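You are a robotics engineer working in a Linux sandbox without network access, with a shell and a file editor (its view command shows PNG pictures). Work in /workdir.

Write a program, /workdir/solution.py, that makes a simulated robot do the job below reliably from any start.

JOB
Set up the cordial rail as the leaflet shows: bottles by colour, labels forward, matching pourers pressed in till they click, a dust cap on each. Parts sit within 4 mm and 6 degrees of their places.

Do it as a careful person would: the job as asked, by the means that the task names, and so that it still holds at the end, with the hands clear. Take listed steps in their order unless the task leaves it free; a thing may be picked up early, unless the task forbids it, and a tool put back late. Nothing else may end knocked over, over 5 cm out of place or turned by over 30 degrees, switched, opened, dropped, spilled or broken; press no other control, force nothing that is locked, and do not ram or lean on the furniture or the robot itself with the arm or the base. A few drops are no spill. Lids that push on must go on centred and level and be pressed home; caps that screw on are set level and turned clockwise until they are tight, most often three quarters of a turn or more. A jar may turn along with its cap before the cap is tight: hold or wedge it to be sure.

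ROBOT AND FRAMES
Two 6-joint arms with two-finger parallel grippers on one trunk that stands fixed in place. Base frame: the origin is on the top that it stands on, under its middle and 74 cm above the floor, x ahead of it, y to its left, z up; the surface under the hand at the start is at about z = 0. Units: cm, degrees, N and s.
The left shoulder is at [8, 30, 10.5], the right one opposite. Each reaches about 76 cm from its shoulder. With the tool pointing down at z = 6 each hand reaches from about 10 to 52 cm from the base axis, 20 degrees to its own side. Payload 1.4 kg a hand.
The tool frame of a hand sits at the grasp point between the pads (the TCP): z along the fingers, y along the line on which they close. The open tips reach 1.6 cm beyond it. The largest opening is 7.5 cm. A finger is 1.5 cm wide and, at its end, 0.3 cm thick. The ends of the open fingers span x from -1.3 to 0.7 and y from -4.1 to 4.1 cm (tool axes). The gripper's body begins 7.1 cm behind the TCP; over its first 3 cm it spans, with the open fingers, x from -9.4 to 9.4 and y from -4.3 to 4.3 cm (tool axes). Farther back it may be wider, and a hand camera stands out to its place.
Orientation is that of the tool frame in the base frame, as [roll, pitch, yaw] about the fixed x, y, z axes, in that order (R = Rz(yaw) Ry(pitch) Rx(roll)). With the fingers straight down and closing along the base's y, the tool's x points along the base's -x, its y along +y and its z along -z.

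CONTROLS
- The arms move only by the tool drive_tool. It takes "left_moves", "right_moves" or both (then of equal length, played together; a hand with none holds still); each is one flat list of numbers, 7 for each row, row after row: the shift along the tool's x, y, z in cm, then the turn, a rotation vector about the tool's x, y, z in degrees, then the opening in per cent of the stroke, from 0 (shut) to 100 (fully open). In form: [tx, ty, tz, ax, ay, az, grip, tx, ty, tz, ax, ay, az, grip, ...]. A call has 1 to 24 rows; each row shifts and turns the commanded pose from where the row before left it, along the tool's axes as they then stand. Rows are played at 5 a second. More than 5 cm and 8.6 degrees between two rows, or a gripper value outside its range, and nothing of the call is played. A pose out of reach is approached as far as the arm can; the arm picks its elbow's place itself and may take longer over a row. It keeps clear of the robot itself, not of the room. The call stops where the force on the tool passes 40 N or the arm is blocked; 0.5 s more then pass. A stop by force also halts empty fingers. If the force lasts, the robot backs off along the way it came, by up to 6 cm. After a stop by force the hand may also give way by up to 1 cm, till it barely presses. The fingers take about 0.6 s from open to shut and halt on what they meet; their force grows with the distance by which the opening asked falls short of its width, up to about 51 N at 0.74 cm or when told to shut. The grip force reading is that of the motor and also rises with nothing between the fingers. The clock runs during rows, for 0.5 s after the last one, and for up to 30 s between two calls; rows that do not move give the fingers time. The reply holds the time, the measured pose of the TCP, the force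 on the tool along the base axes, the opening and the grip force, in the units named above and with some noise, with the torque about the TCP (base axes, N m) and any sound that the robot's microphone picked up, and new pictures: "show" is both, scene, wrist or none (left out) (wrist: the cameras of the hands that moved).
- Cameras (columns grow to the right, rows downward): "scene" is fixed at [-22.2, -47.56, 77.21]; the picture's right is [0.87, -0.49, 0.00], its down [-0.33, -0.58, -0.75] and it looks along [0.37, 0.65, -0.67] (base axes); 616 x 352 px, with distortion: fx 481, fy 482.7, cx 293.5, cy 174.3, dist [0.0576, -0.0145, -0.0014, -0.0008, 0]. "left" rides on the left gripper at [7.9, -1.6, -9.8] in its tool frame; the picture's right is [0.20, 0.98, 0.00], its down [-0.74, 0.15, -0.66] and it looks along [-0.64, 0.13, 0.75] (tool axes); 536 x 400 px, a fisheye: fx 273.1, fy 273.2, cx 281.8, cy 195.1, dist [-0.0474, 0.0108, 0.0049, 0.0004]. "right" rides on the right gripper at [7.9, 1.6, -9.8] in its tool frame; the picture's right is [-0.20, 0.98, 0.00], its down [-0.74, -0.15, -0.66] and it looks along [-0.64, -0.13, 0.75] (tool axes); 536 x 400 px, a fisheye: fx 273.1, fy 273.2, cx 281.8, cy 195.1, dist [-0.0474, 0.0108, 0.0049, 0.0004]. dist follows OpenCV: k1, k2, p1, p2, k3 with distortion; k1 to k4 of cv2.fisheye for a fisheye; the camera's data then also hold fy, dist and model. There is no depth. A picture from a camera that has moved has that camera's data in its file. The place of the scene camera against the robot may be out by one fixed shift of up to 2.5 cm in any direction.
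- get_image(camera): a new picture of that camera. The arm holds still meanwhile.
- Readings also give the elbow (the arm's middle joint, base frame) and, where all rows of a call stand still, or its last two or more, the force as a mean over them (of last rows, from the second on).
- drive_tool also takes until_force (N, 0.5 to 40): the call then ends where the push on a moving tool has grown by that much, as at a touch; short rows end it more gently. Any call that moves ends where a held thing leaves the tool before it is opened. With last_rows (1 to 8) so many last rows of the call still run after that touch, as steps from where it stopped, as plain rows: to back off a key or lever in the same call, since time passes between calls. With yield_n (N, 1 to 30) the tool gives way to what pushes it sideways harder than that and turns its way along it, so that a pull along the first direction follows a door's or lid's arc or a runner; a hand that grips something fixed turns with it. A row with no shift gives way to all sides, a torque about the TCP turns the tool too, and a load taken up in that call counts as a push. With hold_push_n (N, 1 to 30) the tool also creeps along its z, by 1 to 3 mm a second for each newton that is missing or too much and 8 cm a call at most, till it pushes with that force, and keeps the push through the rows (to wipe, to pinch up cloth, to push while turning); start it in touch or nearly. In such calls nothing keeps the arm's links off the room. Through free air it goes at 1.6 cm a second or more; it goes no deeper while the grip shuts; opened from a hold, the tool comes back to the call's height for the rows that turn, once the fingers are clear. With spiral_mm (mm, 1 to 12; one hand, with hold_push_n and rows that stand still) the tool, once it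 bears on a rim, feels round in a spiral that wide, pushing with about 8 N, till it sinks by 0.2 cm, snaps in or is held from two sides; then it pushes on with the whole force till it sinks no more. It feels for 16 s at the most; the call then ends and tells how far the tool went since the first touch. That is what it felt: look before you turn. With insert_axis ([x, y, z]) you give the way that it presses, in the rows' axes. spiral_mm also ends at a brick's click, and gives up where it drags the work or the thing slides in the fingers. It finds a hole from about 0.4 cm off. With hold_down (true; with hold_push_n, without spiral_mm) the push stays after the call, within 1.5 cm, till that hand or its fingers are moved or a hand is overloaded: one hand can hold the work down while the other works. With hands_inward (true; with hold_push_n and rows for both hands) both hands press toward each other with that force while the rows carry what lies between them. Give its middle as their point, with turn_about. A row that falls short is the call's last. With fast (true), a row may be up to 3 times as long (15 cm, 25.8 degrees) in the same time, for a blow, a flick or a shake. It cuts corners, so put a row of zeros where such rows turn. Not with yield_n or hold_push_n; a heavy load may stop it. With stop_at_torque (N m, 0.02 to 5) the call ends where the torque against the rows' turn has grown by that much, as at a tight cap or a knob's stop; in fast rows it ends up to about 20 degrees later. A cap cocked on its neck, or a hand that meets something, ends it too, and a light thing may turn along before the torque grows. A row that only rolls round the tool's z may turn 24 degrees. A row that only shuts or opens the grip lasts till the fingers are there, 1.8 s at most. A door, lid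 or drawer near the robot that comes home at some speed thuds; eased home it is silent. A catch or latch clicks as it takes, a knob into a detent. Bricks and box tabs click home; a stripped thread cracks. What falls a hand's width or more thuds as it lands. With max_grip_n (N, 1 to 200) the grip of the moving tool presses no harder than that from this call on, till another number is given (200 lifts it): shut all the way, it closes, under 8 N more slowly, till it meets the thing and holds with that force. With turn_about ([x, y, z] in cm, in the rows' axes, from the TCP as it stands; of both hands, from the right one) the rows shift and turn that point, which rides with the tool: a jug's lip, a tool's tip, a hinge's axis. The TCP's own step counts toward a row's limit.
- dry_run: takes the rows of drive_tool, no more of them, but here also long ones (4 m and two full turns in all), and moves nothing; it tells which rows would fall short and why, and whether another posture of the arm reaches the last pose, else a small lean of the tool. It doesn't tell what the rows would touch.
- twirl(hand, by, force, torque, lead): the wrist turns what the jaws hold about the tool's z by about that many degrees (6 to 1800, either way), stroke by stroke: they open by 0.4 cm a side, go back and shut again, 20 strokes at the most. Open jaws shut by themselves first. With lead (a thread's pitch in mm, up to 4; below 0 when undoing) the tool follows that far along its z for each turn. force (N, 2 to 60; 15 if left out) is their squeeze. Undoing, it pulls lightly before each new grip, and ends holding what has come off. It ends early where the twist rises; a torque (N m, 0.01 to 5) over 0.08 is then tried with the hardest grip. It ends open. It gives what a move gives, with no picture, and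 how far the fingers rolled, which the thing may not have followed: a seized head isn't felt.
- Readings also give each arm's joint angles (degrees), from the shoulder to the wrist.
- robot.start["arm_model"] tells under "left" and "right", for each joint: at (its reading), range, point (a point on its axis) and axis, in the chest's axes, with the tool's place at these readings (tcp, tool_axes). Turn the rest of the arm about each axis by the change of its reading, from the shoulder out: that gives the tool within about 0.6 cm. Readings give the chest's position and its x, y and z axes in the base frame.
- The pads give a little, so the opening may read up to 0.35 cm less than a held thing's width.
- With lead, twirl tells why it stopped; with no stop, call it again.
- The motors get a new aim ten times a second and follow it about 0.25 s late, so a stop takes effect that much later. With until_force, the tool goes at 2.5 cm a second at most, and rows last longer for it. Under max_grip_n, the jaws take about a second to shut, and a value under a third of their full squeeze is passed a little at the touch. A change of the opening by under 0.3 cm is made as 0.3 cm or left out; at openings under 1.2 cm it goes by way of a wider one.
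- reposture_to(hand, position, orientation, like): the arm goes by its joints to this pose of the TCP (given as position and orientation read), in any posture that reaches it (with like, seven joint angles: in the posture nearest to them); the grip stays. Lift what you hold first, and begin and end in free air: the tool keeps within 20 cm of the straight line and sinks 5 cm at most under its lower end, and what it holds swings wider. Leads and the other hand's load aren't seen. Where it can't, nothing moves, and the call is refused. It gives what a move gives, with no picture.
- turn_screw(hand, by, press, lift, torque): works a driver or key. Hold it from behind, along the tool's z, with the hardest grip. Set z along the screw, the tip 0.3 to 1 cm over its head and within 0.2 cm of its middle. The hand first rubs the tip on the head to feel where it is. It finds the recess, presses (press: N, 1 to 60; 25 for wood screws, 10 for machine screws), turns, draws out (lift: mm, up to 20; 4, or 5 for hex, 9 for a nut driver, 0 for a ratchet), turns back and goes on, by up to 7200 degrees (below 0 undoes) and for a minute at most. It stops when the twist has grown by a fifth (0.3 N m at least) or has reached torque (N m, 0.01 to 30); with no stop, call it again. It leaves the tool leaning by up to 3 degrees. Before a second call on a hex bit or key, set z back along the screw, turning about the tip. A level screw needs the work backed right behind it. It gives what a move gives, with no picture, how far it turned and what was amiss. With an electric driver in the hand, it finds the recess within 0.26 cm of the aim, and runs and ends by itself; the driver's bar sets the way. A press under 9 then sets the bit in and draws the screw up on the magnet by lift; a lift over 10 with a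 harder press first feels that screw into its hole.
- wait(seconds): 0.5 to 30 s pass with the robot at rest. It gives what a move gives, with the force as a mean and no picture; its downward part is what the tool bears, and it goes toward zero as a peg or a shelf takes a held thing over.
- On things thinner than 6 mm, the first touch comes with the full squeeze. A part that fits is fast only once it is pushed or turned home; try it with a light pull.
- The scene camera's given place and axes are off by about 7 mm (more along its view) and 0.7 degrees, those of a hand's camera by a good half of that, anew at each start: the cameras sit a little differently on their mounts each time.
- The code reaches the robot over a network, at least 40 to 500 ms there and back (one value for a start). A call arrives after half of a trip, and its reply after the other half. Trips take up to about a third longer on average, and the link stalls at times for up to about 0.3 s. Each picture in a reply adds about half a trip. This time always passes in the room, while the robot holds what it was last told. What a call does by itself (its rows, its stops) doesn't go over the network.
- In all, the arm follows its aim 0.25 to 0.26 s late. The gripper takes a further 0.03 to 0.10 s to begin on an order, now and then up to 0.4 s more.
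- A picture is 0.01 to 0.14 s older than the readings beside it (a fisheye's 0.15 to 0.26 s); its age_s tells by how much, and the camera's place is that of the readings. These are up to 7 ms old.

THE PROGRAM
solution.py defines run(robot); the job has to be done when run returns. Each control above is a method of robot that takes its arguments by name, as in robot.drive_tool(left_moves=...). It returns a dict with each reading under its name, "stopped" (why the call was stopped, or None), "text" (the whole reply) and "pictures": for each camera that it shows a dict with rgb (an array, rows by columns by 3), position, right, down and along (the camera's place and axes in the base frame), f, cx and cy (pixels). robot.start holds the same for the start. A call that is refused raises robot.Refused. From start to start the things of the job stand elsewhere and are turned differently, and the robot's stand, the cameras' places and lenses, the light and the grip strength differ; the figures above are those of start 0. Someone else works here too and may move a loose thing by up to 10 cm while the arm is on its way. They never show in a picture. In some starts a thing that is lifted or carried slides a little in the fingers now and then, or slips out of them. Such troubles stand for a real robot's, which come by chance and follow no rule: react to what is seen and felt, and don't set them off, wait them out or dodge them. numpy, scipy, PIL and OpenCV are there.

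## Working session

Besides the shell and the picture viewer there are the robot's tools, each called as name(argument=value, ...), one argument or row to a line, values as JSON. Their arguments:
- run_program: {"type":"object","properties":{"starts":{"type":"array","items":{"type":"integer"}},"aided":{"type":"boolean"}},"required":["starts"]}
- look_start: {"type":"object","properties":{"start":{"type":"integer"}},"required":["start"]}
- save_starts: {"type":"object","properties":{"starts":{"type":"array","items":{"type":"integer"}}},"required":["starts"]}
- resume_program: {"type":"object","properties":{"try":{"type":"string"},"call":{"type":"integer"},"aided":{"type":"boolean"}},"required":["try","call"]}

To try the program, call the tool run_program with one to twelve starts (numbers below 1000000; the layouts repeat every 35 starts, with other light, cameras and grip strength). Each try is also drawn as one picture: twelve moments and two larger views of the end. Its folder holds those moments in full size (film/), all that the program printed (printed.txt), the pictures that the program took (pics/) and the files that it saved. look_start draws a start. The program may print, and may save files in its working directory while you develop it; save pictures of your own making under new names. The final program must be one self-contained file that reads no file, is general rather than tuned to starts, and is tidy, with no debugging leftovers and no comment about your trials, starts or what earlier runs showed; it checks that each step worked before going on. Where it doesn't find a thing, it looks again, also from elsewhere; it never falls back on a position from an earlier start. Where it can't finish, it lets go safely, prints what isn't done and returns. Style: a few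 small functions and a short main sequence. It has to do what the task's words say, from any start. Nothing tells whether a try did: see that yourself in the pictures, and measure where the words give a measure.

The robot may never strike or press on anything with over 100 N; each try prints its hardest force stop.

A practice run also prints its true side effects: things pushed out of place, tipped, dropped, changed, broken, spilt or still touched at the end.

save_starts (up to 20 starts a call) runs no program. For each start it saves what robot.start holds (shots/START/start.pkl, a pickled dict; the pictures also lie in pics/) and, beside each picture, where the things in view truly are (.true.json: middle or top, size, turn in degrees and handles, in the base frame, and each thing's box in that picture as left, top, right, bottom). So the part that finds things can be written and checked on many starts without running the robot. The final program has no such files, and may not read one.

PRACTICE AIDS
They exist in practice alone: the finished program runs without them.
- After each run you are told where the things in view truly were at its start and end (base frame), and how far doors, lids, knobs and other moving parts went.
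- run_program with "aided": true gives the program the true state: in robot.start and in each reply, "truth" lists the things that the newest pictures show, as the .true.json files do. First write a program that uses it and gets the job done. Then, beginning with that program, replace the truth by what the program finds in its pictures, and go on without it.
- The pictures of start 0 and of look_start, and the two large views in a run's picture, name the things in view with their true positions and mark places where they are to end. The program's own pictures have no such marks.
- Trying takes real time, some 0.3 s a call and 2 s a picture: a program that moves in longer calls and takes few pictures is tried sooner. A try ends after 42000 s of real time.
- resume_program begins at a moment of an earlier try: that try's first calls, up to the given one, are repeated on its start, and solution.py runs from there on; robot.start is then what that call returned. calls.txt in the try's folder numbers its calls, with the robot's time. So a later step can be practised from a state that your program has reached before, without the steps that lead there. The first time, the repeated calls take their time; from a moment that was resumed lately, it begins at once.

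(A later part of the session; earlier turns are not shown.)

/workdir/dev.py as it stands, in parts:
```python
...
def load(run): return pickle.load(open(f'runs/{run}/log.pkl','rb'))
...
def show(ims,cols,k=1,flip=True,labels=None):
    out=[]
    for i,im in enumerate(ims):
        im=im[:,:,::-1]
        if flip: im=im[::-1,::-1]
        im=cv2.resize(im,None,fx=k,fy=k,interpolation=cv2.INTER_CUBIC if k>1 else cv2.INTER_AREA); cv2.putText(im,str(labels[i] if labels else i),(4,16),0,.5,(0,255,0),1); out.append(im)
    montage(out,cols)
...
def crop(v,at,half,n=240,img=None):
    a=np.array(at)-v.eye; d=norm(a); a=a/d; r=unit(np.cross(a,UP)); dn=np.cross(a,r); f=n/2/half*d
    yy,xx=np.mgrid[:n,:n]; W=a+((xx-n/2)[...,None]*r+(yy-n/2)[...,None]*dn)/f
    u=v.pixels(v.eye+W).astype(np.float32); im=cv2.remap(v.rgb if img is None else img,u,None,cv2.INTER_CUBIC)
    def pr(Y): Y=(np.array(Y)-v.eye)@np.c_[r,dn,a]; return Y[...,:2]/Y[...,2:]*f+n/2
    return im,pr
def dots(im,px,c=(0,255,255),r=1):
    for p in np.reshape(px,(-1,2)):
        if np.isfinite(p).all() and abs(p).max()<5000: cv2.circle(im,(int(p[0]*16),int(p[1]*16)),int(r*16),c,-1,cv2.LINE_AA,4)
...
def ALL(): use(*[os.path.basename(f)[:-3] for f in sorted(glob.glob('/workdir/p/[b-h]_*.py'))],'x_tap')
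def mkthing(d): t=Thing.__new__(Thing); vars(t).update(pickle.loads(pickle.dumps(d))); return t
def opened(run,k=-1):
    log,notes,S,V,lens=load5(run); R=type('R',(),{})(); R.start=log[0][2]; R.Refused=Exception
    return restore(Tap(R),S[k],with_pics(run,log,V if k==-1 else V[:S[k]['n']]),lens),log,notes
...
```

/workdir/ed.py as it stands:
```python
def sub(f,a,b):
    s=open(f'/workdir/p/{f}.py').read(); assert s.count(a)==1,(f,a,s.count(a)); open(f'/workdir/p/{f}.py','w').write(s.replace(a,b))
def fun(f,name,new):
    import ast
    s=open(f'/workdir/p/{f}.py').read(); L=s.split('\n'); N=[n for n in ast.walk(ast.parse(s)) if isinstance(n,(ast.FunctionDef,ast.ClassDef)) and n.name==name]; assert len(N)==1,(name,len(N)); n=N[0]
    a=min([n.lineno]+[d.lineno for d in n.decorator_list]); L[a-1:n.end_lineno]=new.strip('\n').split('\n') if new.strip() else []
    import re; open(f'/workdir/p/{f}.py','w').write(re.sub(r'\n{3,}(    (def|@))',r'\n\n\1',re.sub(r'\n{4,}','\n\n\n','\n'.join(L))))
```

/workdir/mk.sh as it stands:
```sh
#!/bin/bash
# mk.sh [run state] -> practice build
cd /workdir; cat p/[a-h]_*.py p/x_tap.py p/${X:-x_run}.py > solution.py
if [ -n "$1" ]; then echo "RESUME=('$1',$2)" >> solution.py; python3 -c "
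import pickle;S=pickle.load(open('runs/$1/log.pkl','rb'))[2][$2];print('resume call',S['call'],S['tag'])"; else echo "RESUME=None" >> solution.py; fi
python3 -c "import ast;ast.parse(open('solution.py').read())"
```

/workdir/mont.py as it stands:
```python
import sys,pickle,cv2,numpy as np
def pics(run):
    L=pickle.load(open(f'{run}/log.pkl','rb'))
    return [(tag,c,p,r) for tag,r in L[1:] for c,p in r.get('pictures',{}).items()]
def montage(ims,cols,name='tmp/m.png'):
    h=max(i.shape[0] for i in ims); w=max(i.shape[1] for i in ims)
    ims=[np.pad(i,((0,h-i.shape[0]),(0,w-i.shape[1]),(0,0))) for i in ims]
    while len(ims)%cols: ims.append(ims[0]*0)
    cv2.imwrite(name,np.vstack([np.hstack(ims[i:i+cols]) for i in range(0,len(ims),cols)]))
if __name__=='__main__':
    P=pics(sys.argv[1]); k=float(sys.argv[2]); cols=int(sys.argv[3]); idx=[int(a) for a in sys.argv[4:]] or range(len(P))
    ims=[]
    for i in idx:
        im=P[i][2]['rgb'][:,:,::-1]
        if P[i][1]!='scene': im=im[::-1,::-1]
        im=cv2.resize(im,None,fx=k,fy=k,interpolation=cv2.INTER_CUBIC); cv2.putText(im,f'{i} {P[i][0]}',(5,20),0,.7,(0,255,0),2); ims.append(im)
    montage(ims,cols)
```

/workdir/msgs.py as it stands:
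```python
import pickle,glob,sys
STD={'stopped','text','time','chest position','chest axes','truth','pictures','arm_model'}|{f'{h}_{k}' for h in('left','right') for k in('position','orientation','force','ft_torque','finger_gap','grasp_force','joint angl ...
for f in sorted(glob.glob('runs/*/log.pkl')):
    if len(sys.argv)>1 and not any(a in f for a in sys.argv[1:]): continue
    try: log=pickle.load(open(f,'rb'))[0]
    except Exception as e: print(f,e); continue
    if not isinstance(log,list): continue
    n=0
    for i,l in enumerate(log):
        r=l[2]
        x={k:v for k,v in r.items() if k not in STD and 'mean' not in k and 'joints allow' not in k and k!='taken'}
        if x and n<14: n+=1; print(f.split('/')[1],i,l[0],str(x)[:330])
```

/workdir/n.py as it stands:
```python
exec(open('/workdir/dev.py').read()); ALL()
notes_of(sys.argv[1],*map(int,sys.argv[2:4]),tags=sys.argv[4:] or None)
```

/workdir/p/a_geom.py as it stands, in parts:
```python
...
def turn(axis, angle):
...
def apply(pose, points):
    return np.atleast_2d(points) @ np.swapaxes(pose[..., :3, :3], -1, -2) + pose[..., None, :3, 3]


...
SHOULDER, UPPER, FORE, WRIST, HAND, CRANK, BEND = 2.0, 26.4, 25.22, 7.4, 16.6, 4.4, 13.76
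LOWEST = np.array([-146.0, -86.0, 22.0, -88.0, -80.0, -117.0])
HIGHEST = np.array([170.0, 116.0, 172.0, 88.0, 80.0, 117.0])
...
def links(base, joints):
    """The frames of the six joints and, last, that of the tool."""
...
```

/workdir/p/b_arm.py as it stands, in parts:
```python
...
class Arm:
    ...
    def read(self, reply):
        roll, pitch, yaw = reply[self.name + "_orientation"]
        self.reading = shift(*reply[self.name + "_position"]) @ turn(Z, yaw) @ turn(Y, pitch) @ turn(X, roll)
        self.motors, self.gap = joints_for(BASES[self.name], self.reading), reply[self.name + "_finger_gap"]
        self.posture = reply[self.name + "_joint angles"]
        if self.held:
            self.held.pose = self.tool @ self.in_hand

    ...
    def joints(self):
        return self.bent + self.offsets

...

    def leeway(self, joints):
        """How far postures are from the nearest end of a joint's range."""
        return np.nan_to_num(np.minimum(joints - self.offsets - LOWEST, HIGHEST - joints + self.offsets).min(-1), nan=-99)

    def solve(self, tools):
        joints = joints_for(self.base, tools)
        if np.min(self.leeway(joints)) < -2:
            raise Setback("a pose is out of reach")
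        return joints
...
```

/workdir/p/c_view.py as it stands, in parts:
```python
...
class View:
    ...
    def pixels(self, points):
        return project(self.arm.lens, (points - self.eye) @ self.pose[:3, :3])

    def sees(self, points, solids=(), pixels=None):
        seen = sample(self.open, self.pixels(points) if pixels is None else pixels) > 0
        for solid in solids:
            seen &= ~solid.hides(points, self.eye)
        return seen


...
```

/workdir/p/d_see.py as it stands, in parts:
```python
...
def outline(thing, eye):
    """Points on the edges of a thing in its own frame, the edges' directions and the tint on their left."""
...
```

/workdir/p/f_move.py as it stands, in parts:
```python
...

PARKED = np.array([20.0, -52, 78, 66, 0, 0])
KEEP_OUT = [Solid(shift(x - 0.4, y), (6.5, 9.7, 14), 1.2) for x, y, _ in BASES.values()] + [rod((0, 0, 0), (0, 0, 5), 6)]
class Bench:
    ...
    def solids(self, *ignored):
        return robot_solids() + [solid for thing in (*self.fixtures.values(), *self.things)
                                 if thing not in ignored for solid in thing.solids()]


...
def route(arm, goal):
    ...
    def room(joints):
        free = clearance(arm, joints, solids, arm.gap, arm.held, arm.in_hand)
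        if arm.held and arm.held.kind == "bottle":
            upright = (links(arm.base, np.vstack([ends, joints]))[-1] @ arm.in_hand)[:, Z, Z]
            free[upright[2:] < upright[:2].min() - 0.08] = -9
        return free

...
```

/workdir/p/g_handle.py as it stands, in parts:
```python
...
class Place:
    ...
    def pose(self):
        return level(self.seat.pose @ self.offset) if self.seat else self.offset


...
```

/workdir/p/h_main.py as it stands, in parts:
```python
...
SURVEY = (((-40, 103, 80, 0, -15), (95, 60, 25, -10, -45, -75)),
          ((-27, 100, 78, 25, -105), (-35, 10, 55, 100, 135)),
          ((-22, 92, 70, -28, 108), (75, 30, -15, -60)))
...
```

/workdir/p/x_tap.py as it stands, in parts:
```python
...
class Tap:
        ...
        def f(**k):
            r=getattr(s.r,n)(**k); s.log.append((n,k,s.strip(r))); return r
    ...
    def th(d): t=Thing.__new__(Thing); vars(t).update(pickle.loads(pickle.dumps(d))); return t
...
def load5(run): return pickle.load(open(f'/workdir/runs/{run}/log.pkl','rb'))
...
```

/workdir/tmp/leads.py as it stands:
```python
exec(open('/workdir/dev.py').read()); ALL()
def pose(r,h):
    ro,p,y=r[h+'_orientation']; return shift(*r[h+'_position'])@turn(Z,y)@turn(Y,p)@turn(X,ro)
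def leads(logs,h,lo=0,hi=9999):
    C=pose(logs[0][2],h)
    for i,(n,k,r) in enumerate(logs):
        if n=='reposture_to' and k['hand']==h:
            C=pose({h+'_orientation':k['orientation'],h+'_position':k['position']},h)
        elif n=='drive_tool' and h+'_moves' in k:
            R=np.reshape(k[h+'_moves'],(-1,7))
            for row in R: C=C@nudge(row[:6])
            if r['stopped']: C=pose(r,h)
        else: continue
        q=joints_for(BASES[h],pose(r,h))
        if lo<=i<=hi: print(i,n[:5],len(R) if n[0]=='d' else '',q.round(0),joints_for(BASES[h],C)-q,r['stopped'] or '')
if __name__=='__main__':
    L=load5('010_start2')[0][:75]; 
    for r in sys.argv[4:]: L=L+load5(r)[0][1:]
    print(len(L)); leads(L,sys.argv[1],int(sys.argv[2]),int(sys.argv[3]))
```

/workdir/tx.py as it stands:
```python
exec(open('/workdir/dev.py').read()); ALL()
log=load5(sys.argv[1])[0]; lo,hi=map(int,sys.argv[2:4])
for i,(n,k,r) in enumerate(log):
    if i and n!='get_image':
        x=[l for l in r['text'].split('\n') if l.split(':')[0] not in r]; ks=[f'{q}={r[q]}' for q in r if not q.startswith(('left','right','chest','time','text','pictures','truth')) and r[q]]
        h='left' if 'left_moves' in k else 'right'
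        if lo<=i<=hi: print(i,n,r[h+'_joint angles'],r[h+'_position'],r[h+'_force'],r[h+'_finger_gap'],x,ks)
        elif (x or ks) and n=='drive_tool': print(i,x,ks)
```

```bash
cd /workdir && python3 msgs.py 016 | cut -c1-330; for s in 2 7; do python3 - <<EOF
exec(open('/workdir/tmp/leads.py').read().split("if __name__")[0])
L=load5('016_start$s')[0]; leads(L,'left'); leads(L,'right')
EOF
done
```

```text
016_start2 7 drive_tool {'left hand out of reach, approached as far as the arm can': 'row 12 (row 12: joint 4 at its end (1 is at the shoulder); short by 1.8 cm and 7.0 degrees)'}
016_start4 7 drive_tool {'left hand out of reach, approached as far as the arm can': 'row 12 (row 12: joint 4 at its end (1 is at the shoulder); short by 0.9 cm and 3.0 degrees)'}
016_start7 5 drive_tool {'right hand out of reach, approached as far as the arm can': "row 15 (row 15: the arm can't take that pose from this posture; short by 1.2 cm and 2.0 degrees)"}
1 drive 16 [-1.  8. 62. 82.  1. -1.] [ 0.02 -1.08 -0.79  0.1   0.02  0.02] 
2 drive 20 [-160.  -17.   82.  204.   -0. -179.] [ 0.03  0.93 -0.3  -0.65  1.07 -0.35] 
3 repos  [-159.  -17.   82.  204.   -1. -179.] [-0.55  0.89 -0.27 -0.67  1.55 -0.37] 
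7 drive 24 [-102.  -23.   88.  177.   -0. -142.] [112.99 -10.24   8.7  -55.96   0.95  72.99] 
4 drive 16 [ 1.  9. 61. 84. -0.  1.] [-0.09 -0.91 -1.05 -0.58 -0.14  0.01] 
5 drive 20 [161. -17.  81. 205.  -2. 180.] [-1.02  0.29  0.58 -1.39  1.12 -0.21] 
6 repos  [161. -17.  82. 205.  -2. 180.] [-1.06  0.2   0.59 -1.35  1.06 -0.2 ] 
1 drive 15 [ -0. -11.  81.  84.   1.  -1.] [-0.38 -0.39 -1.24  0.95 -0.49 -0.24] 
2 drive 19 [-160.  -17.   83.  205.   -0. -180.] [ 0.08  0.69 -0.5  -0.93  0.92  0.5 ] 
3 repos  [-160.  -17.   82.  205.   -0. -180.] [ 0.14  0.7  -0.49 -0.9   0.76  0.5 ] 
4 drive 15 [ 0. 10. 60. 84. -1.  1.] [ 0.03 -1.36 -0.14 -0.62  0.25  0.11] 
5 drive 20 [  3. -43.  78.  63.  13.   1.] [156.98  26.31   3.86 140.24 -13.97 178.43] 
```

```bash
cd /workdir && python3 - <<'EOF'
from ed import *
sub('f_move','[20.0, -52, 78, 66, 0, 0]','[35.0, -50, 116, -6, 0, 0]')
fun('b_arm','leeway','''
    def leeway(self, joints):
        """How far postures are from the end of a joint's range, or from bringing the wrist over the base."""
        wrist = UPPER * np.sin(np.radians(joints[..., 1])) + FORE * np.sin(np.radians(joints[..., 1:3].sum(-1) - BEND))
        wrist = SHOULDER + wrist + WRIST * np.sin(np.radians(joints[..., 1:4].sum(-1)))
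        ranges = np.minimum(joints - self.offsets - LOWEST, HIGHEST - joints + self.offsets).min(-1)
        return np.nan_to_num(np.minimum(ranges, 3 * (wrist - 4)), nan=-99)
''')
sub('f_move','''        if arm.held and arm.held.kind == "bottle":
            upright''','''        free[arm.leeway(joints) < min(0, arm.leeway(ends).min())] = -9
        if arm.held and arm.held.kind == "bottle":
            upright''')
EOF
python3 - <<'EOF'
exec(open('/workdir/dev.py').read()); ALL()
B,log,notes=opened('010_start2',0); a=B.arms[0]
print([a.leeway(np.r_[0,p]+a.offsets) for p,_ in SURVEY],a.leeway(PARKED),a.leeway(np.array([0,-30,80,60,0,0])),[f[:3,3] for f in links(a.base,PARKED)])
EOF
./mk.sh
```

```text
[np.float64(8.000000000000004), np.float64(10.000000000000004), np.float64(9.0)] 12.37053187950292 19.989014264349564 [array([ 4.41, 30.07, 11.13]), array([ 6.05, 31.22, 11.13]), array([-10.52,  19.62,  28.1 ]), array([ 5.81, 31.06, 43.55]), array([11.06, 34.73, 47.25]), array([11.06, 34.73, 47.25]), array([24.64, 44.24, 51.74])]
```

run_program(
  starts=[2,4,7],
  aided=true,
)

```text
start 2: the program ran to its end; ended at 1471 s after 913 calls; force stops 0; side effects: cordial dust1 is still touched; picture: runs/017_start2/film.png
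truly, at the start (base frame, cm): cherry cordial bottle middle [47.6, 41.9, 8.3], turned 17.0 degrees; black dust cap middle [23.9, -22.4, 3.4], turned -92.0 degrees; lemon cordial bottle middle [22.6, 11.3, 8.3], turned -112.0 degrees; black dust cap middle [43.7, -36.0, 2.6], turned 9.0 degrees; mint cordial bottle middle [19.7, 35.7, 8.3], turned -81.0 degrees; black dust cap middle [20.3, -21.8, 3.4], turned -80.0 degrees; violet cordial bottle middle [34.2, 34.7, 8.3], turned 32.0 degrees; black dust cap middle [20.3, -35.1, 2.6], turned 85.0 degrees; red pourer middle [29.9, -22.6, 4.8], turned -92.0 degrees; yellow pourer middle [36.1, -16.6, 1.5], turned -135.0 degrees; green pourer middle [32.7, -33.6, 1.5], turned -12.0 degrees; purple pourer middle [42.1, -26.8, 1.5], turned -18.0 degrees; pourer holder middle [27.3, -25.5, 1.5], turned -92.0 degrees; leaflet middle [60.1, -1.5, 13.3], turned -84.0 degrees
truly, at the end (base frame, cm): cherry cordial bottle middle [35.9, 17.8, 8.8], turned -89.0 degrees; black dust cap middle [23.9, -22.2, 3.4], turned -92.0 degrees; lemon cordial bottle middle [36.2, 9.1, 8.8], turned -89.0 degrees; black dust cap middle [35.6, 18.0, 26.7], turned 112.0 degrees; mint cordial bottle middle [36.2, 0.8, 8.8], turned -159.0 degrees; black dust cap middle [20.3, -21.6, 3.4], turned -79.0 degrees; violet cordial bottle middle [36.1, -7.7, 8.8], turned -90.0 degrees; black dust cap middle [20.3, -35.1, 2.6], turned 85.0 degrees; red pourer middle [35.9, 17.8, 18.8], turned -48.0 degrees; yellow pourer middle [36.2, 9.1, 18.8], turned -136.0 degrees; green pourer middle [36.2, 0.8, 18.8], turned -135.0 degrees; purple pourer middle [36.1, -7.7, 18.8], turned -144.0 degrees; leaflet middle [60.1, -1.5, 13.3], turned -84.0 degrees
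(0, 1, 2, 3)
yellow bottle 1.2 left 30 True
purple bottle 1.2 left 30 True
green bottle 6.5 right 60 True
red bottle 4.7 left 30 True
red pourer 1.5 left 50 True
yellow pourer 10.9 right 70 False
yellow pourer 3.1 right 50 True
green pourer 3.4 right 70 True
purple pourer 3.3 right 80 True
cap 6.7 right 20 False
cap 1.6 left 40 True
Traceback (most recent call last):
  File "solution.py", line 1368, in run
    pick(arm,thing,hold); state(bench,'picked'); put(arm,place); let_go(arm,thing,GRIPS[k]); state(bench,'put')
                                                 ~~~^^^^^^^^^^^
  File "solution.py", line 1236, in put
    raise Setback(f"the {thing.name} does not go in")
<run_path>.Setback: the cap does not go in

start 4: the program ran to its end; ended at 207 s after 88 calls; force stops 0; side effects: cordial lemon is still touched; picture: runs/017_start4/film.png
truly, at the start (base frame, cm): cherry cordial bottle middle [39.7, 37.5, 8.3], turned 5.0 degrees; black dust cap middle [25.7, -29.7, 3.4], turned -90.0 degrees; lemon cordial bottle middle [10.8, 14.4, 8.3], turned 60.0 degrees; black dust cap middle [20.9, -44.9, 2.6], turned 157.0 degrees; mint cordial bottle middle [26.7, 43.2, 8.3], turned 85.0 degrees; black dust cap middle [20.3, -26.9, 3.4], turned -150.0 degrees; violet cordial bottle middle [39.2, 19.1, 8.3], turned 33.0 degrees; black dust cap middle [22.2, -37.9, 3.4], turned 27.0 degrees; red pourer middle [31.7, -29.8, 4.8], turned -90.0 degrees; yellow pourer middle [51.5, -36.6, 1.5], turned -6.0 degrees; green pourer middle [38.2, -46.5, 1.5], turned 103.0 degrees; purple pourer middle [41.8, -39.7, 1.5], turned -178.0 degrees; pourer holder middle [29.2, -32.8, 1.5], turned -90.0 degrees; leaflet middle [59.8, -7.9, 13.3], turned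 -98.0 degrees
truly, at the end (base frame, cm): cherry cordial bottle middle [39.7, 37.5, 8.3], turned 5.0 degrees; black dust cap middle [25.7, -29.7, 3.4], turned -90.0 degrees; lemon cordial bottle middle [11.1, 14.2, 8.3], turned 52.0 degrees; black dust cap middle [20.9, -44.9, 2.6], turned 157.0 degrees; mint cordial bottle middle [26.7, 43.2, 8.3], turned 85.0 degrees; black dust cap middle [20.3, -26.9, 3.4], turned -150.0 degrees; violet cordial bottle middle [39.2, 19.1, 8.3], turned 33.0 degrees; black dust cap middle [22.2, -37.9, 3.4], turned 27.0 degrees; red pourer middle [31.7, -29.8, 4.8], turned -90.0 degrees; yellow pourer middle [51.5, -36.6, 1.5], turned -6.0 degrees; green pourer middle [38.2, -46.5, 1.5], turned 103.0 degrees; purple pourer middle [41.8, -39.7, 1.5], turned -178.0 degrees
(0, 1, 2, 3)
yellow bottle 3.8 right 40 True
de
    self.follow(self.solve(self.line_to(tool, 0.5)), pace=1.0)
    ~~~~~~~~~~~^^^^^^^^^^^^^^^^^^^^^^^^^^^^^^^^^^^^^^^^^^^^^^^
  File "solution.py", line 312, in follow
    self.play(aims + aims[-1:])
    ~~~~~~~~~^^^^^^^^^^^^^^^^^^
  File "solution.py", line 296, in play
    raise Setback(f"the {self.name} arm was stopped: {reply['stopped']}")
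<run_path>.Setback: the right arm was stopped: stopped in row 8 (right hand): the held thing left the tool; the commanded pose is now the measured one

start 7: the program ran to its end; ended at 731 s after 381 calls; force stops 0; side effects: pourer lemon is still touched; picture: runs/017_start7/film.png
truly, at the start (base frame, cm): cherry cordial bottle middle [43.9, 35.1, 8.3], turned -96.0 degrees; black dust cap middle [25.9, -26.9, 3.4], turned -84.0 degrees; lemon cordial bottle middle [18.7, 11.9, 8.3], turned 128.0 degrees; black dust cap middle [24.7, -30.6, 3.4], turned -29.0 degrees; mint cordial bottle middle [27.3, 36.4, 8.3], turned -39.0 degrees; black dust cap middle [20.9, -27.5, 3.4], turned -84.0 degrees; violet cordial bottle middle [43.4, 26.8, 8.3], turned 125.0 degrees; black dust cap middle [8.3, -43.9, 2.6], turned -1.0 degrees; red pourer middle [30.0, -21.2, 1.5], turned 180.0 degrees; yellow pourer middle [37.0, -20.4, 1.5], turned -26.0 degrees; green pourer middle [32.2, -37.7, 1.5], turned 2.0 degrees; purple pourer middle [38.7, -36.5, 1.5], turned -122.0 degrees; pourer holder middle [29.7, -29.6, 1.5], turned -84.0 degrees; leaflet middle [54.1, -2.1, 13.3], turned -86.0 degrees
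truly, at the end (base frame, cm): cherry cordial bottle middle [31.2, 12.8, 8.8], turned -112.0 degrees; black dust cap middle [25.9, -27.0, 3.4], turned -84.0 degrees; lemon cordial bottle middle [31.1, 4.2, 8.8], turned -9.0 degrees; black dust cap middle [24.7, -30.6, 3.4], turned -29.0 degrees; mint cordial bottle middle [31.1, -4.2, 8.8], turned -89.0 degrees; black dust cap middle [21.0, -27.5, 3.4], turned -84.0 degrees; violet cordial bottle middle [31.2, -12.8, 8.8], turned 13.0 degrees; black dust cap middle [8.3, -43.9, 2.6], turned -1.0 degrees; red pourer middle [31.2, 12.8, 18.8], turned 158.0 degrees; yellow pourer middle [36.8, -20.8, 5.3], turned 65.0 degrees; green pourer middle [32.2, -37.7, 1.5], turned 2.0 degrees; purple pourer middle [38.5, -37.2, 1.5], turned -107.0 degrees; pourer holder middle [29.7, -29.6, 1.5], turned -84.0 degrees; leaflet middle [54.1, -2.1, 13.3], turned -86.0 degrees
(0, 1, 2, 3)
yellow bottle 6.2 right 30 True
purple bottle 4.7 left 40 True
green bottle 6.3 left 30 True
red bottle 1.1 left 30 True
red pourer 6.2 left 60 True
yellow pourer 16.1 right 120 False
 "solution.py", line 1230, in put
    travel(arm, arm.solve(shift(z=grip.lift) @ place.pose @ spun @ inv(arm.in_hand)))
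    ~~~~~~^^^^^^^^^^^^^^^^^^^^^^^^^^^^^^^^^^^^^^^^^^^^^^^^^^^^^^^^^^^^^^^^^^^^^^^^^^^
  File "solution.py", line 995, in travel
    arm.follow(route(arm, joints), pace=2.5 if arm.held else 3.5)
               ~~~~~^^^^^^^^^^^^^
  File "solution.py", line 958, in route
    raise Setback(f"the {arm.name} arm finds no free way")
<run_path>.Setback: the right arm finds no free way
```

```bash
cd /workdir && python3 msgs.py 017 | cut -c1-200; python3 n.py 017_start2 0 999 state | tr '\n' ';'; echo; python3 n.py 017_start2 0 999 press | awk '/True/ || / v[0-9]/' | cut -c1-200
```

```text
017_start2 377 drive_tool {'heard': 'snap'}
017_start2 495 drive_tool {'heard': 'snap'}
017_start2 623 drive_tool {'heard': 'snap'}
017_start2 700 drive_tool {'heard': 'snap'}
017_start4 88 drive_tool {'stopped in row 8 (right hand)': 'the held thing left the tool; the commanded pose is now the measured one'}
017_start7 350 drive_tool {'heard': 'snap'}
72 state  0 stock 163 52;90 state  1 picked 199 54;118 state  2 put 241 57;138 state  3 picked 266 58;173 state  4 put 333 69;195 state  5 picked 363 71;264 state  6 put 463 80;285 state  7 picked 493 82;310 state  8 put 534 85;328 state  9 picked 557 88;354 state  10 put 594 90;387 state  11 pressed 633 92;404 state  12 picked 662 98;425 state  13 put 688 99;440 state  14 picked 703 100;464 state  15 put 739 104;505 state  16 pressed 786 105;521 state  17 picked 807 107;591 state  18 put 914 117;633 state  19 pressed 966 119;649 state  20 picked 985 121;673 state  21 put 1018 125;710 state  22 pressed 1060 128;724 state  23 picked 1085 136;749 state  24 put 1119 139;767 state  25 picked 1143 142;913 state  26 end 1391 159;
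372 press red pourer v85 9 False [ 0.14 -0.16  0.05] [-0.26  2.75  3.43  3.69 -1.58  0.03] | true [36.2, 17.5, 18.9] t3 y-49 err [-0.16  0.1  -0.03] tilt 1.0
376 press red pourer v86 18 False [ 0.1  -0.13 -0.02] [-0.32  4.36  4.73  6.73 -2.39  0.06] | true [36.0, 17.5, 18.9] t4 y-48 err [ 0.04  0.1  -0.03] tilt 1.0
380 press red pourer v87 27 False [ 0.08 -0.15  0.06] [-0.19  6.23  6.65  9.7  -3.04  0.1 ] | true [36.0, 17.5, 18.8] t1 y-48 err [0.04 0.1  0.07] tilt 1.0
490 press yellow pourer v110 9 False [ 0.   -0.03  0.07] [-0.11  2.51  2.73  2.99 -1.03 -0.12] | true [36.2, 9.0, 18.9] t1 y-137 err [-0.02  0.05  0.22] tilt 2.0
494 press yellow pourer v111 18 False [ 0.1  -0.06  0.48] [-0.1   4.78  4.42  6.08 -1.52 -0.12] | true [36.1, 9.0, 18.9] t2 y-137 err [0.08 0.05 0.22] tilt 2.0
498 press yellow pourer v112 27 False [0.12 0.02 0.07] [-0.13  6.26  6.    9.   -2.02 -0.23] | true [36.2, 9.0, 18.8] t0 y-137 err [-0.02  0.05  0.32] tilt 2.0
618 press green pourer v138 9 False [-0.06 -0.02  0.07] [-0.03  2.61  2.83  3.17 -0.17 -0.25] | true [36.1, 0.7, 18.9] t1 y-135 err [-0.14 -0.18  0.15] tilt 2.2
622 press green pourer v139 18 False [ 0.09 -0.06  0.36] [-0.07  5.21  4.39  6.65 -0.28 -0.28] | true [36.0, 0.7, 18.9] t2 y-135 err [-0.04 -0.18  0.15] tilt 2.2
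626 press green pourer v140 27 False [0.03 0.04 0.05] [-0.03  7.22  5.69 10.02 -0.35 -0.31] | true [36.1, 0.7, 18.8] t0 y-135 err [-0.14 -0.18  0.25] tilt 2.2
695 press purple pourer v154 9 False [-0.03  0.07 -0.07] [-0.17  2.73  2.57  2.96 -0.24  0.28] | true [36.2, -7.7, 18.9] t0 y-145 err [0.13 0.21 0.04] tilt 2.5
699 press purple pourer v155 18 False [0.02 0.17 0.15] [-0.13  5.    4.24  6.05 -0.11  0.38] | true [36.2, -7.7, 18.9] t0 y-145 err [0.13 0.21 0.04] tilt 2.5
703 press purple pourer v156 27 False [-0.08  0.23 -0.28] [-0.25  6.53  5.63  9.22 -0.09  0.43] | true [36.2, -7.7, 18.8] t0 y-145 err [0.13 0.21 0.14] tilt 2.5
```

```bash
cd /workdir && python3 n.py 017_start4 70 99 | cut -c1-220;  python3 tx.py 017_start4 84 88 | cut -c1-200; python3 - <<'EOF'
import pickle
for r in ('017_start4','017_start2','017_start7'):
    log=pickle.load(open(f'/workdir/runs/{r}/log.pkl','rb'))[0]
    for i,(n,k,rep) in enumerate(log):
        if k.get('max_grip_n',200)<200:
            h='left' if 'left_moves' in k else 'right'; print((k['max_grip_n'],rep[h+'_finger_gap'],rep[h+'_grasp_force'],log[i+1][2][h+'_grasp_force']),end=' ')
    print()
EOF
```

```text
72 state  0 stock 154 52
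77 refit yellow bottle v30 [0.86 0.87 0.58 0.51 0.92] 0.64979917 | true [10.8, 14.4, 8.3] t0 y60 err [-0.35 -0.08  0.34] tilt 0.0
81 refit yellow bottle v31 [0.84 0.6  0.47 0.9  0.75] 0.5787581 | true [10.8, 14.4, 8.3] t0 y60 err [-0.34 -0.09  0.34] tilt 0.0
86 gripped yellow bottle 5.15
88 state  1 end 183 54
84 drive_tool [73.8, 21.9, 0.0, 89.4, 47.0, 57.8, -45.6] [11.87, 12.57, 9.0] [-0.7, -3.0, -1.5] 7.01 [] []
85 drive_tool [74.3, 21.8, 0.0, 89.5, 46.9, 57.8, -45.4] [11.52, 12.62, 9.03] [1.4, 1.5, 1.1] 7.01 [] []
86 drive_tool [74.3, 21.8, 0.0, 89.5, 46.6, 57.8, -45.3] [11.53, 12.71, 9.09] [0.9, 1.7, 2.2] 5.15 [] []
87 drive_tool [74.3, 21.7, 0.0, 89.5, 46.5, 57.7, -45.2] [11.52, 12.76, 9.16] [1.8, 2.0, -0.8] 5.15 [] []
88 drive_tool [74.6, 20.8, 0.0, 79.8, 55.5, 57.3, -44.7] [11.25, 13.18, 14.21] [-0.2, -0.2, -2.5] 3.07 [] ['stopped=stopped in row 8 (right hand): the held thing left the tool; the commanded pose is n
(40, 5.15, 41.0, 39.9) 
(40, 5.17, 36.2, 36.5) (40, 5.21, 36.4, 35.4) (40, 5.17, 38.0, 37.9) (40, 5.13, 36.8, 36.3) (40, 0.91, 37.4, 37.0) (40, 0.87, 36.0, 36.4) (40, 0.87, 37.6, 37.7) (40, 0.87, 37.6, 38.2) (40, 0.84, 38.4, 38.2) (14, 1.41, 11.7, 11.2) (14, 1.48, 9.8, 9.9) 
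(40, 5.12, 41.0, 41.1) (40, 5.14, 40.3, 40.2) (40, 5.29, 40.2, 40.2) (40, 5.16, 40.0, 39.7) (40, 0.89, 36.2, 36.3) (40, 0.85, 36.3, 38.5) 
```

```bash
cd /workdir && python3 n.py 017_start2 711 822 | cut -c1-200
```

```text
714 refit cap v159 [0.61 0.9  0.23 0.19 0.93] 0.7826087 | true [43.7, -36.0, 2.6] t0 y9 err [-0.17 -0.04 -0.11] tilt 0.0
717 refit cap v160 [0.39 0.91 0.78 0.2  0.93] 0.7826087 | true [43.7, -36.0, 2.6] t0 y9 err [-0.25 -0.01 -0.22] tilt 0.0
721 gripped cap 1.41
723 load  [ 0.09 -0.76  0.34 -0.7   0.26  0.26] [ 0.   -0.25 -0.22 -0.33  0.03 -0.01]
724 held cap v161 [0.68] 0.66100216 | true [43.4, -36.1, 8.1] t1 y10 err [ 0.09  0.14 -0.18] tilt 3.0
724 state  23 picked 1085 136
728 held cap v162 [0.61] 0.6252344 | true [18.8, -3.4, 8.1] t2 y71 err [-0.06  0.42  0.24] tilt 2.4
739 held cap v163 [0.59] 0.67169654 | true [18.8, -3.4, 2.9] t4 y71 err [-0.21  0.35  0.38] tilt 1.0
741 down cap v164 [0.02 0.03 0.44] [ 0.43 -0.96  1.04 -1.2   0.45  0.09] | true [18.8, -3.3, 2.7] t4 y71 err [-0.18  0.39  0.34] tilt 0.2
744 held cap v165 [0.59] 0.67348677 | true [18.9, -3.2, 2.6] t2 y72 err [-0.33  0.38  0.35] tilt 1.8
744 down cap [-0.08  0.07  0.35] [ 0.37  0.96  1.55 -1.19  0.27  0.04]
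747 refit cap v166 [0.93] 0.7826087 | true [19.0, -3.2, 2.6] t0 y72 err [-0.24  0.31  0.38] tilt 2.4
749 refit cap v167 [0.93 0.93] 0.7826087 | true [19.0, -3.2, 2.6] t0 y72 err [-0.16  0.25  0.45] tilt 1.1
749 state  24 put 1119 139
756 refit cap v168 [0.31 0.27 0.93] 0.6788799 | true [19.0, -3.2, 2.6] t0 y72 err [-0.2  -0.05  0.5 ] tilt 1.1
760 refit cap v169 [0.93 0.21 0.2  0.91] 0.7631146 | true [19.0, -3.2, 2.6] t0 y72 err [-0.15 -0.13  0.53] tilt 1.1
764 gripped cap 1.48
766 load  [-0.24 -0.2   0.02 -0.48  0.28  0.15] [ 0.   -0.23 -0.25 -0.6  -0.01  0.01]
767 held cap v170 [0.62] 0.68909806 | true [19.1, -2.9, 8.4] t1 y77 err [-0.08 -0.5   0.32] tilt 2.2
767 state  25 picked 1143 142
771 held cap v171 [0.64] 0.5779912 | true [35.7, 17.7, 26.5] t2 y119 err [ 0.45 -0.23  0.03] tilt 1.0
771 refit red pourer v171 [0.3  0.3  0.15 0.36 0.79] 0.58422655 | true [35.9, 17.8, 18.8] t0 y-48 err [ 0.11 -0.16  0.02] tilt 2.6
774 held cap v172 [0.64] 0.5780712 | true [35.5, 17.9, 26.2] t3 y119 err [ 0.44 -0.2   0.01] tilt 0.3
774 refit red pourer v172 [0.29 0.38 0.09 0.47 0.79] 0.60217863 | true [35.9, 17.8, 18.8] t0 y-48 err [ 0.11 -0.15  0.05] tilt 2.6
777 down cap v173 [ 0.02 -0.03  4.99] [ 0.25 -0.71  0.8  -0.79  0.43 -0.34] | true [35.6, 17.9, 25.6] t3 y119 err [ 0.4  -0.24  0.04] tilt 0.4
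792 held cap v174 [0.9] 0.7169811 | true [35.8, 17.8, 21.9] t4 y119 err [ 0.15 -0.04  0.09] tilt 3.4
792 refit red pourer v174 [0.77 0.43 0.37 0.18 0.82] 0.62222224 | true [36.0, 17.7, 18.8] t0 y-48 err [-0.1   0.08  0.22] tilt 2.6
792 down cap [ 0.23 -0.06  1.18] [ 0.4   0.25  2.03  0.01 -0.66 -0.31]
794 held cap v175 [0.86] 0.5191269 | true [35.7, 17.8, 26.2] t3 y119 err [ 0.43 -0.08 -0.01] tilt 2.8
794 refit red pourer v175 [0.29 0.38 0.26 0.79 0.79] 0.59738564 | true [35.9, 17.8, 18.8] t0 y-48 err [ 0.02 -0.07  0.11] tilt 2.6
797 held cap v176 [0.9] 0.55072147 | true [35.7, 17.8, 26.2] t1 y126 err [ 0.3  -0.07  0.2 ] tilt 0.5
797 refit red pourer v176 [0.32 0.44 0.18 0.79 0.79] 0.588671 | true [35.9, 17.8, 18.8] t0 y-48 err [ 0.11 -0.07  0.04] tilt 2.6
806 down cap v177 [ 0.27 -0.03  4.92] [-0.38  0.55 -1.12  0.66 -0.55 -0.27] | true [36.1, 17.7, 25.4] t0 y126 err [0.15 0.04 0.16] tilt 0.3
820 held cap v178 [0.89] 0.6938776 | true [36.6, 17.7, 21.9] t2 y125 err [ 0.09 -0.11  0.13] tilt 2.2
820 refit red pourer v178 [0.34 0.22 0.44 0.18 0.82] 0.62222224 | true [36.6, 17.7, 18.9] t2 y-48 err [-0.28 -0.09  0.17] tilt 2.6
820 down cap [ 0.48 -0.09  1.16] [0.29 0.09 1.56 0.26 0.47 0.62]
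822 held cap v179 [0.88] 0.5391047 | true [36.4, 17.7, 26.4] t2 y125 err [ 0.45 -0.14 -0.01] tilt 1.5
822 refit red pourer v179 [0.26 0.79 0.79 0.38 0.78] 0.58440083 | true [36.1, 17.7, 18.8] t0 y-48 err [-0.11 -0.02  0.21] tilt 2.6
```

```bash
cd /workdir && cat > c.py <<'EOF'
exec(open('/workdir/dev.py').read()); ALL()
run=sys.argv[1]; vis=list(map(int,sys.argv[2:])); B,log,notes=opened(run); ims=[]; H=float(os.environ.get('H',5)); N=int(os.environ.get('N',300))
for vi in vis:
    v=B.views[vi]; T=[mkthing(d) for c,tag,d,k,a in notes if k==vi and d]; th=T[0]
    im,pr=crop(v,th.middle,H*(2.2 if th.kind=='bottle' else 1),N)
    if not os.environ.get('RAW'):
        for t in T: dots(im,pr(apply(t.pose,outline(t,v.eye)[0])),r=.5)
    ims.append(im)
show(ims,min(len(ims),1500//N),flip=False,labels=vis)
EOF
RAW=1 python3 c.py 017_start2 171 173 174 178 87; cat start0/pics/000_scene.json | head -c 600; ls start0/pics shots/2/pics
```

```text
{"position": [-22.2, -47.56, 77.21], "right": [0.8702, -0.4927, 0.0], "down": [-0.3279, -0.5791, -0.7464], "along": [0.3678, 0.6495, -0.6655], "f": 481.0, "cx": 293.5, "cy": 174.3, "fy": 482.7, "dist": [0.0576, -0.0145, -0.0014, -0.0008, 0], "model": "radial", "age_s": 0.092}shots/2/pics:
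000_left.json
000_left.png
000_left.true.json
000_right.json
000_right.png
000_right.true.json
000_scene.json
000_scene.png
000_scene.true.json

start0/pics:
000_left.json
000_left.png
000_right.json
000_right.png
000_scene.json
000_scene.png
```

View /workdir/tmp/m.png

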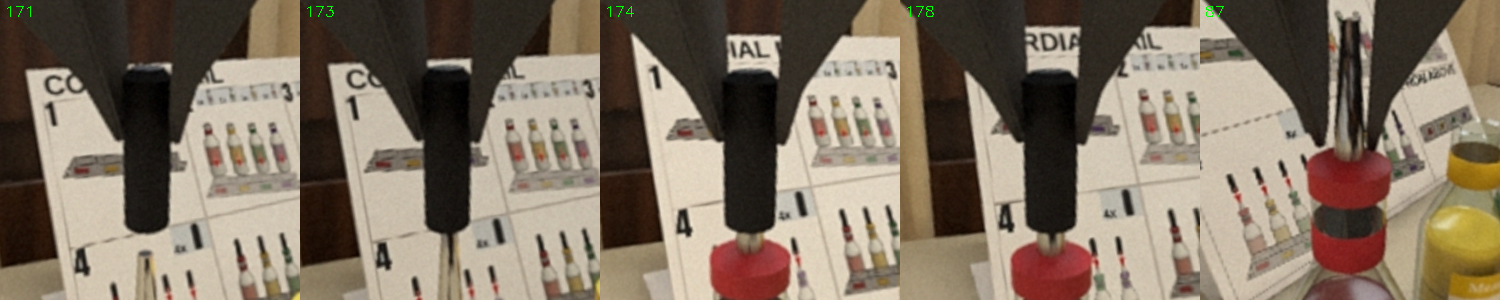

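View /workdir/runs/017_start2/film.png

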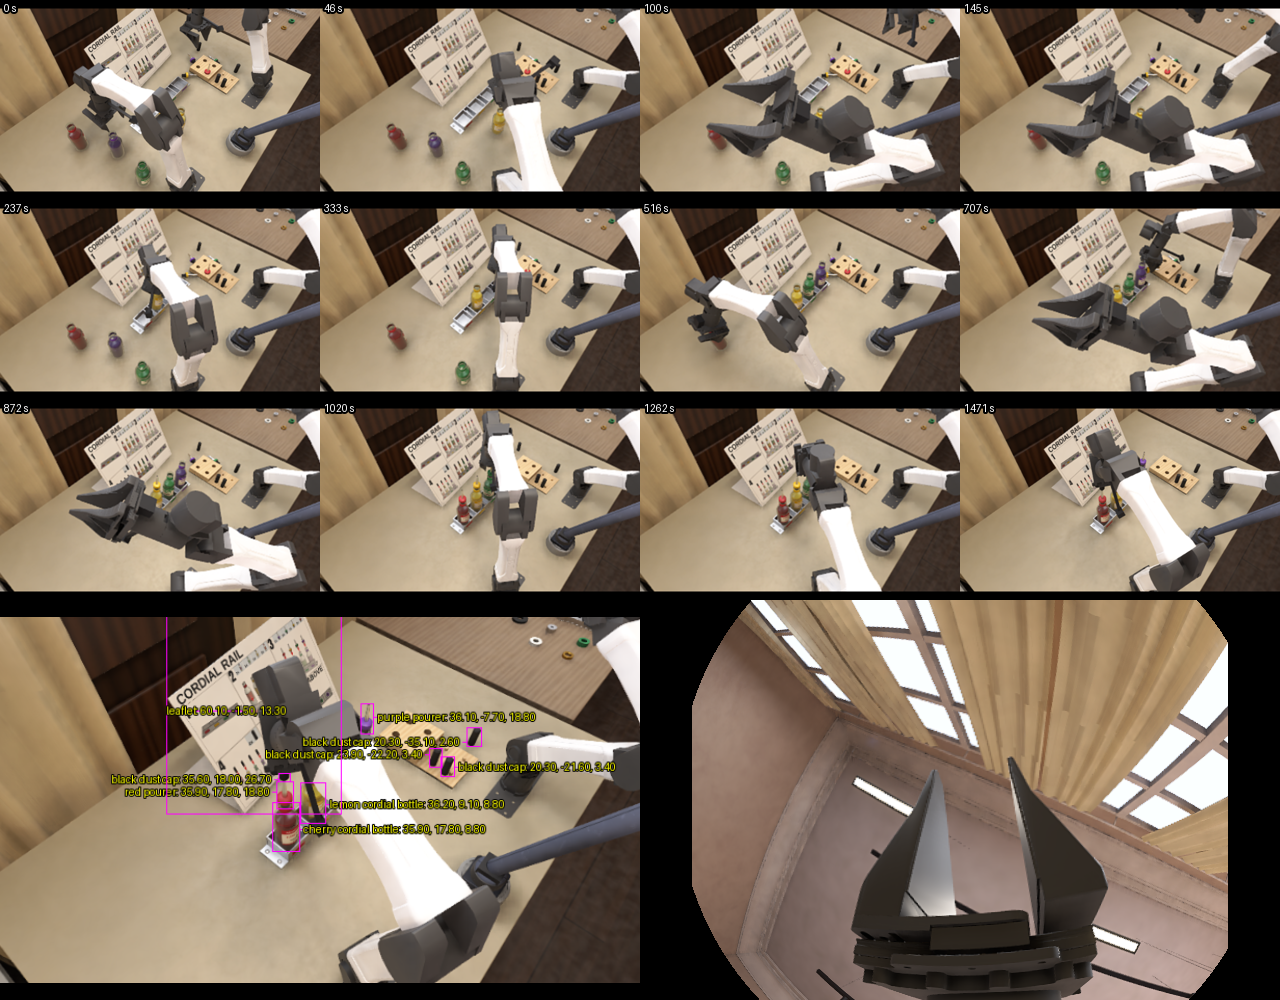

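```bash
cd /workdir && python3 - <<'EOF'
exec(open('/workdir/dev.py').read()); ALL()
B,log,notes=opened('017_start2'); L=B.fixtures['leaflet']
print({k for t in B.views[171].truth for k in t}, [t for t in B.views[171].truth if 'centre' not in t][:3], [t for t in B.views[171].truth if 'cap' in t['name']][:1])
k=36; ys=np.arange(21,-21,-1/k); ss=np.arange(31,0,-1/k)
P=apply(L.pose@turn(Y,31),np.stack(np.broadcast_arrays(0,ys[None],ss[:,None]),-1).reshape(-1,3)).reshape(len(ss),len(ys),3)
sc=[(v.sees(P[::40,::40].reshape(-1,3),B.solids(L)).mean()/norm(v.eye-P[550,750])**2,i) for i,v in enumerate(B.views)]
print(sorted(sc)[-5:]); v=B.views[max(sc)[1]]
cv2.imwrite('tmp/m.png',cv2.resize(cv2.remap(v.rgb,v.pixels(P).astype(np.float32),None,cv2.INTER_CUBIC)[:,:,::-1],None,fx=.7,fy=.7))
EOF
```

```text
{'yaw', 'centre', 'foot_top_z', 'tilt', 'size', 'name'} [] [{'name': 'black dust cap', 'centre': [23.9, -22.2, 3.4], 'size': [1.8, 1.8, 5.2], 'yaw': -92.0, 'tilt': 0, 'foot_top_z': [0.8, 6.0]}]
[(np.float64(0.000492858611817158), 105), (np.float64(0.0004955829100144405), 127), (np.float64(0.0005079275729045167), 104), (np.float64(0.0005191346768408911), 103), (np.float64(0.0005213332957525947), 107)]
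```

View /workdir/tmp/m.png

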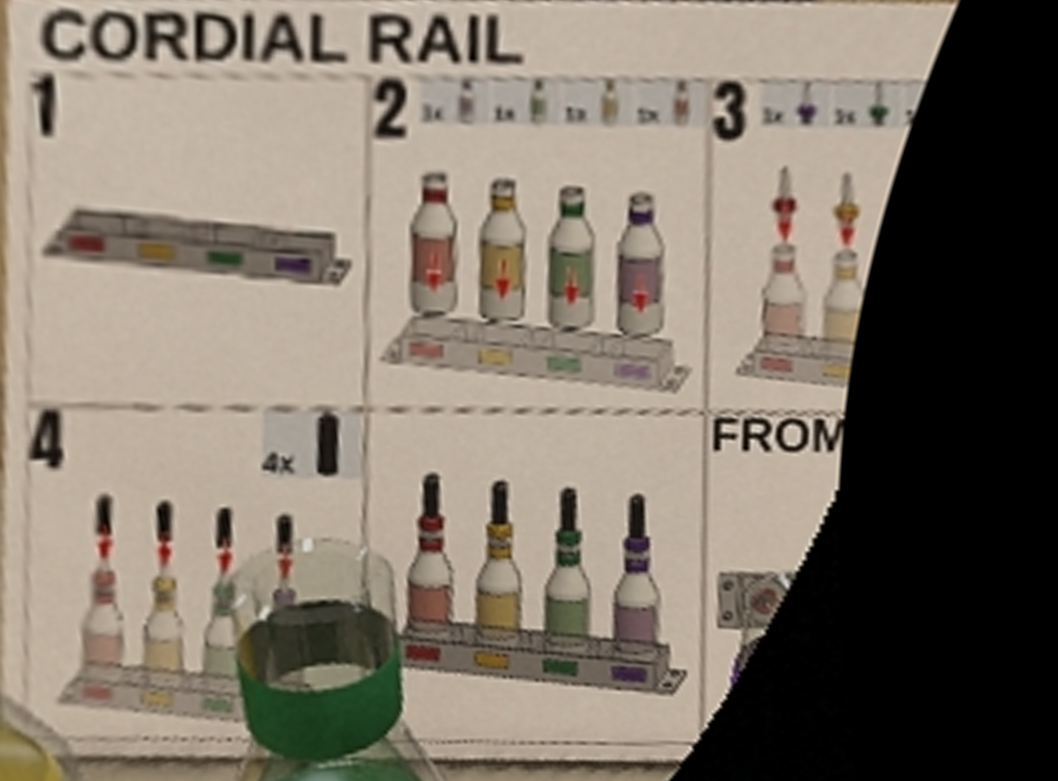

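```bash
cd /workdir
cat tmp/off.py; cat lay.py | head -40
```

```text
exec(open('dev.py').read()); ALL()
B,log,notes=opened('010_start2',0); B.things=[]; take_stock(B); TT=true_things(truth(log)); rail=B.fixtures['rail']; print(xyz(rail.pose),rail.tags)
for t in B.things: u,e,a=versus(t,TT); print(t.name,e,round(wrap(xyz(t.pose)[3]-u.t['yaw'])))
get=lambda k,c:[t for t in B.things if t.kind==k and t.colour==c][0]
for k,c in [('bottle',1),('bottle',3),('bottle',2),('bottle',0),('pourer',0),('cap',0),('pourer',2),('pourer',1),('pourer',3)]:
    thing=get(k,DARK if k=='cap' else c); t=time.time()
    goal={'bottle':Place(shift(0,POCKETS[c],.5)@turn(Z,180),rail,3),'pourer':Place(shift(z=15.5),get('bottle',c),1),'cap':Place(shift(z=3),get('pourer',c),4.6)}[k]
    cost,arm,hold,place=plan_move(B,thing,goal); print(thing.name,round(cost,1),arm.name,round(np.degrees(np.arccos(-hold[2,2]))),place is goal,time.time()-t); thing.pose=goal.pose
    if k=='pourer': a,h=plan_press(B,thing); q=a.solve(thing.pose@h); print(a.name,np.degrees(np.arccos(-h[2,2])),q,spring(q,-33))
refit(rail,B.views[3]); print(TAP.notes[-1][4],xyz(rail.pose))
import json,pickle,glob,numpy as np,cv2
def things(s):
    T={}
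    for c in ['scene','left','right']:
        for t in json.load(open(f'shots/{s}/pics/000_{c}.true.json'))['things']:
            T[(t['name'],tuple(t.get('centre',t.get('top',[]))))]=t
    return list(T.values())
COL={'cherry':(0,0,255),'red':(0,0,255),'lemon':(0,200,220),'yellow':(0,200,220),'mint':(0,160,0),'green':(0,160,0),'violet':(200,0,140),'purple':(200,0,140),'black':(0,0,0),'leaflet':(150,150,150),'pourer':(50,120,180)}
if __name__=='__main__':
  ims=[]
  names=set()
  for s in range(35):
    k=2.3
    im=np.full((250,370,3),255,np.uint8)
    P=lambda x,y:(int(185-k*y),int(220-k*x))
    for y in(30,-30): 
        cv2.circle(im,P(6,y),int(4*k),(90,90,90),-1)
        cv2.circle(im,P(6,y),int(50*k),(220,220,220),1)
    cv2.circle(im,P(0,0),int(4.5*k),(160,90,90),-1)
    n=0
    for t in things(s):
        names.add(t['name'])
        c=COL.get(t['name'].split()[0],(255,0,0)); x,y,z=t['centre']; a=np.radians(t['yaw'])
        n+=1
        if t['name'] in('leaflet','pourer holder'):
            w,h=t['size'][:2]
            pts=[P(x+np.cos(a)*u*w/2-np.sin(a)*v*h/2,y+np.sin(a)*u*w/2+np.cos(a)*v*h/2) for u,v in((1,1),(1,-1),(-1,-1),(-1,1))]
            cv2.polylines(im,[np.array(pts)],True,c,1)
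        elif t['tilt']>30: cv2.drawMarker(im,P(x,y),c,cv2.MARKER_TILTED_CROSS,7,2)
        else: cv2.circle(im,P(x,y),int(t['size'][0]/2*k+.5),c,-1)
    cv2.putText(im,f'{s} n={n}',(5,20),0,.6,(0,0,0),1); cv2.rectangle(im,(0,0),(369,249),(0,0,0))
    ims.append(im)
  cv2.imwrite('tmp/lay.png',np.vstack([np.hstack(ims[i:i+5]) for i in range(0,35,5)]))
  print(names)
```

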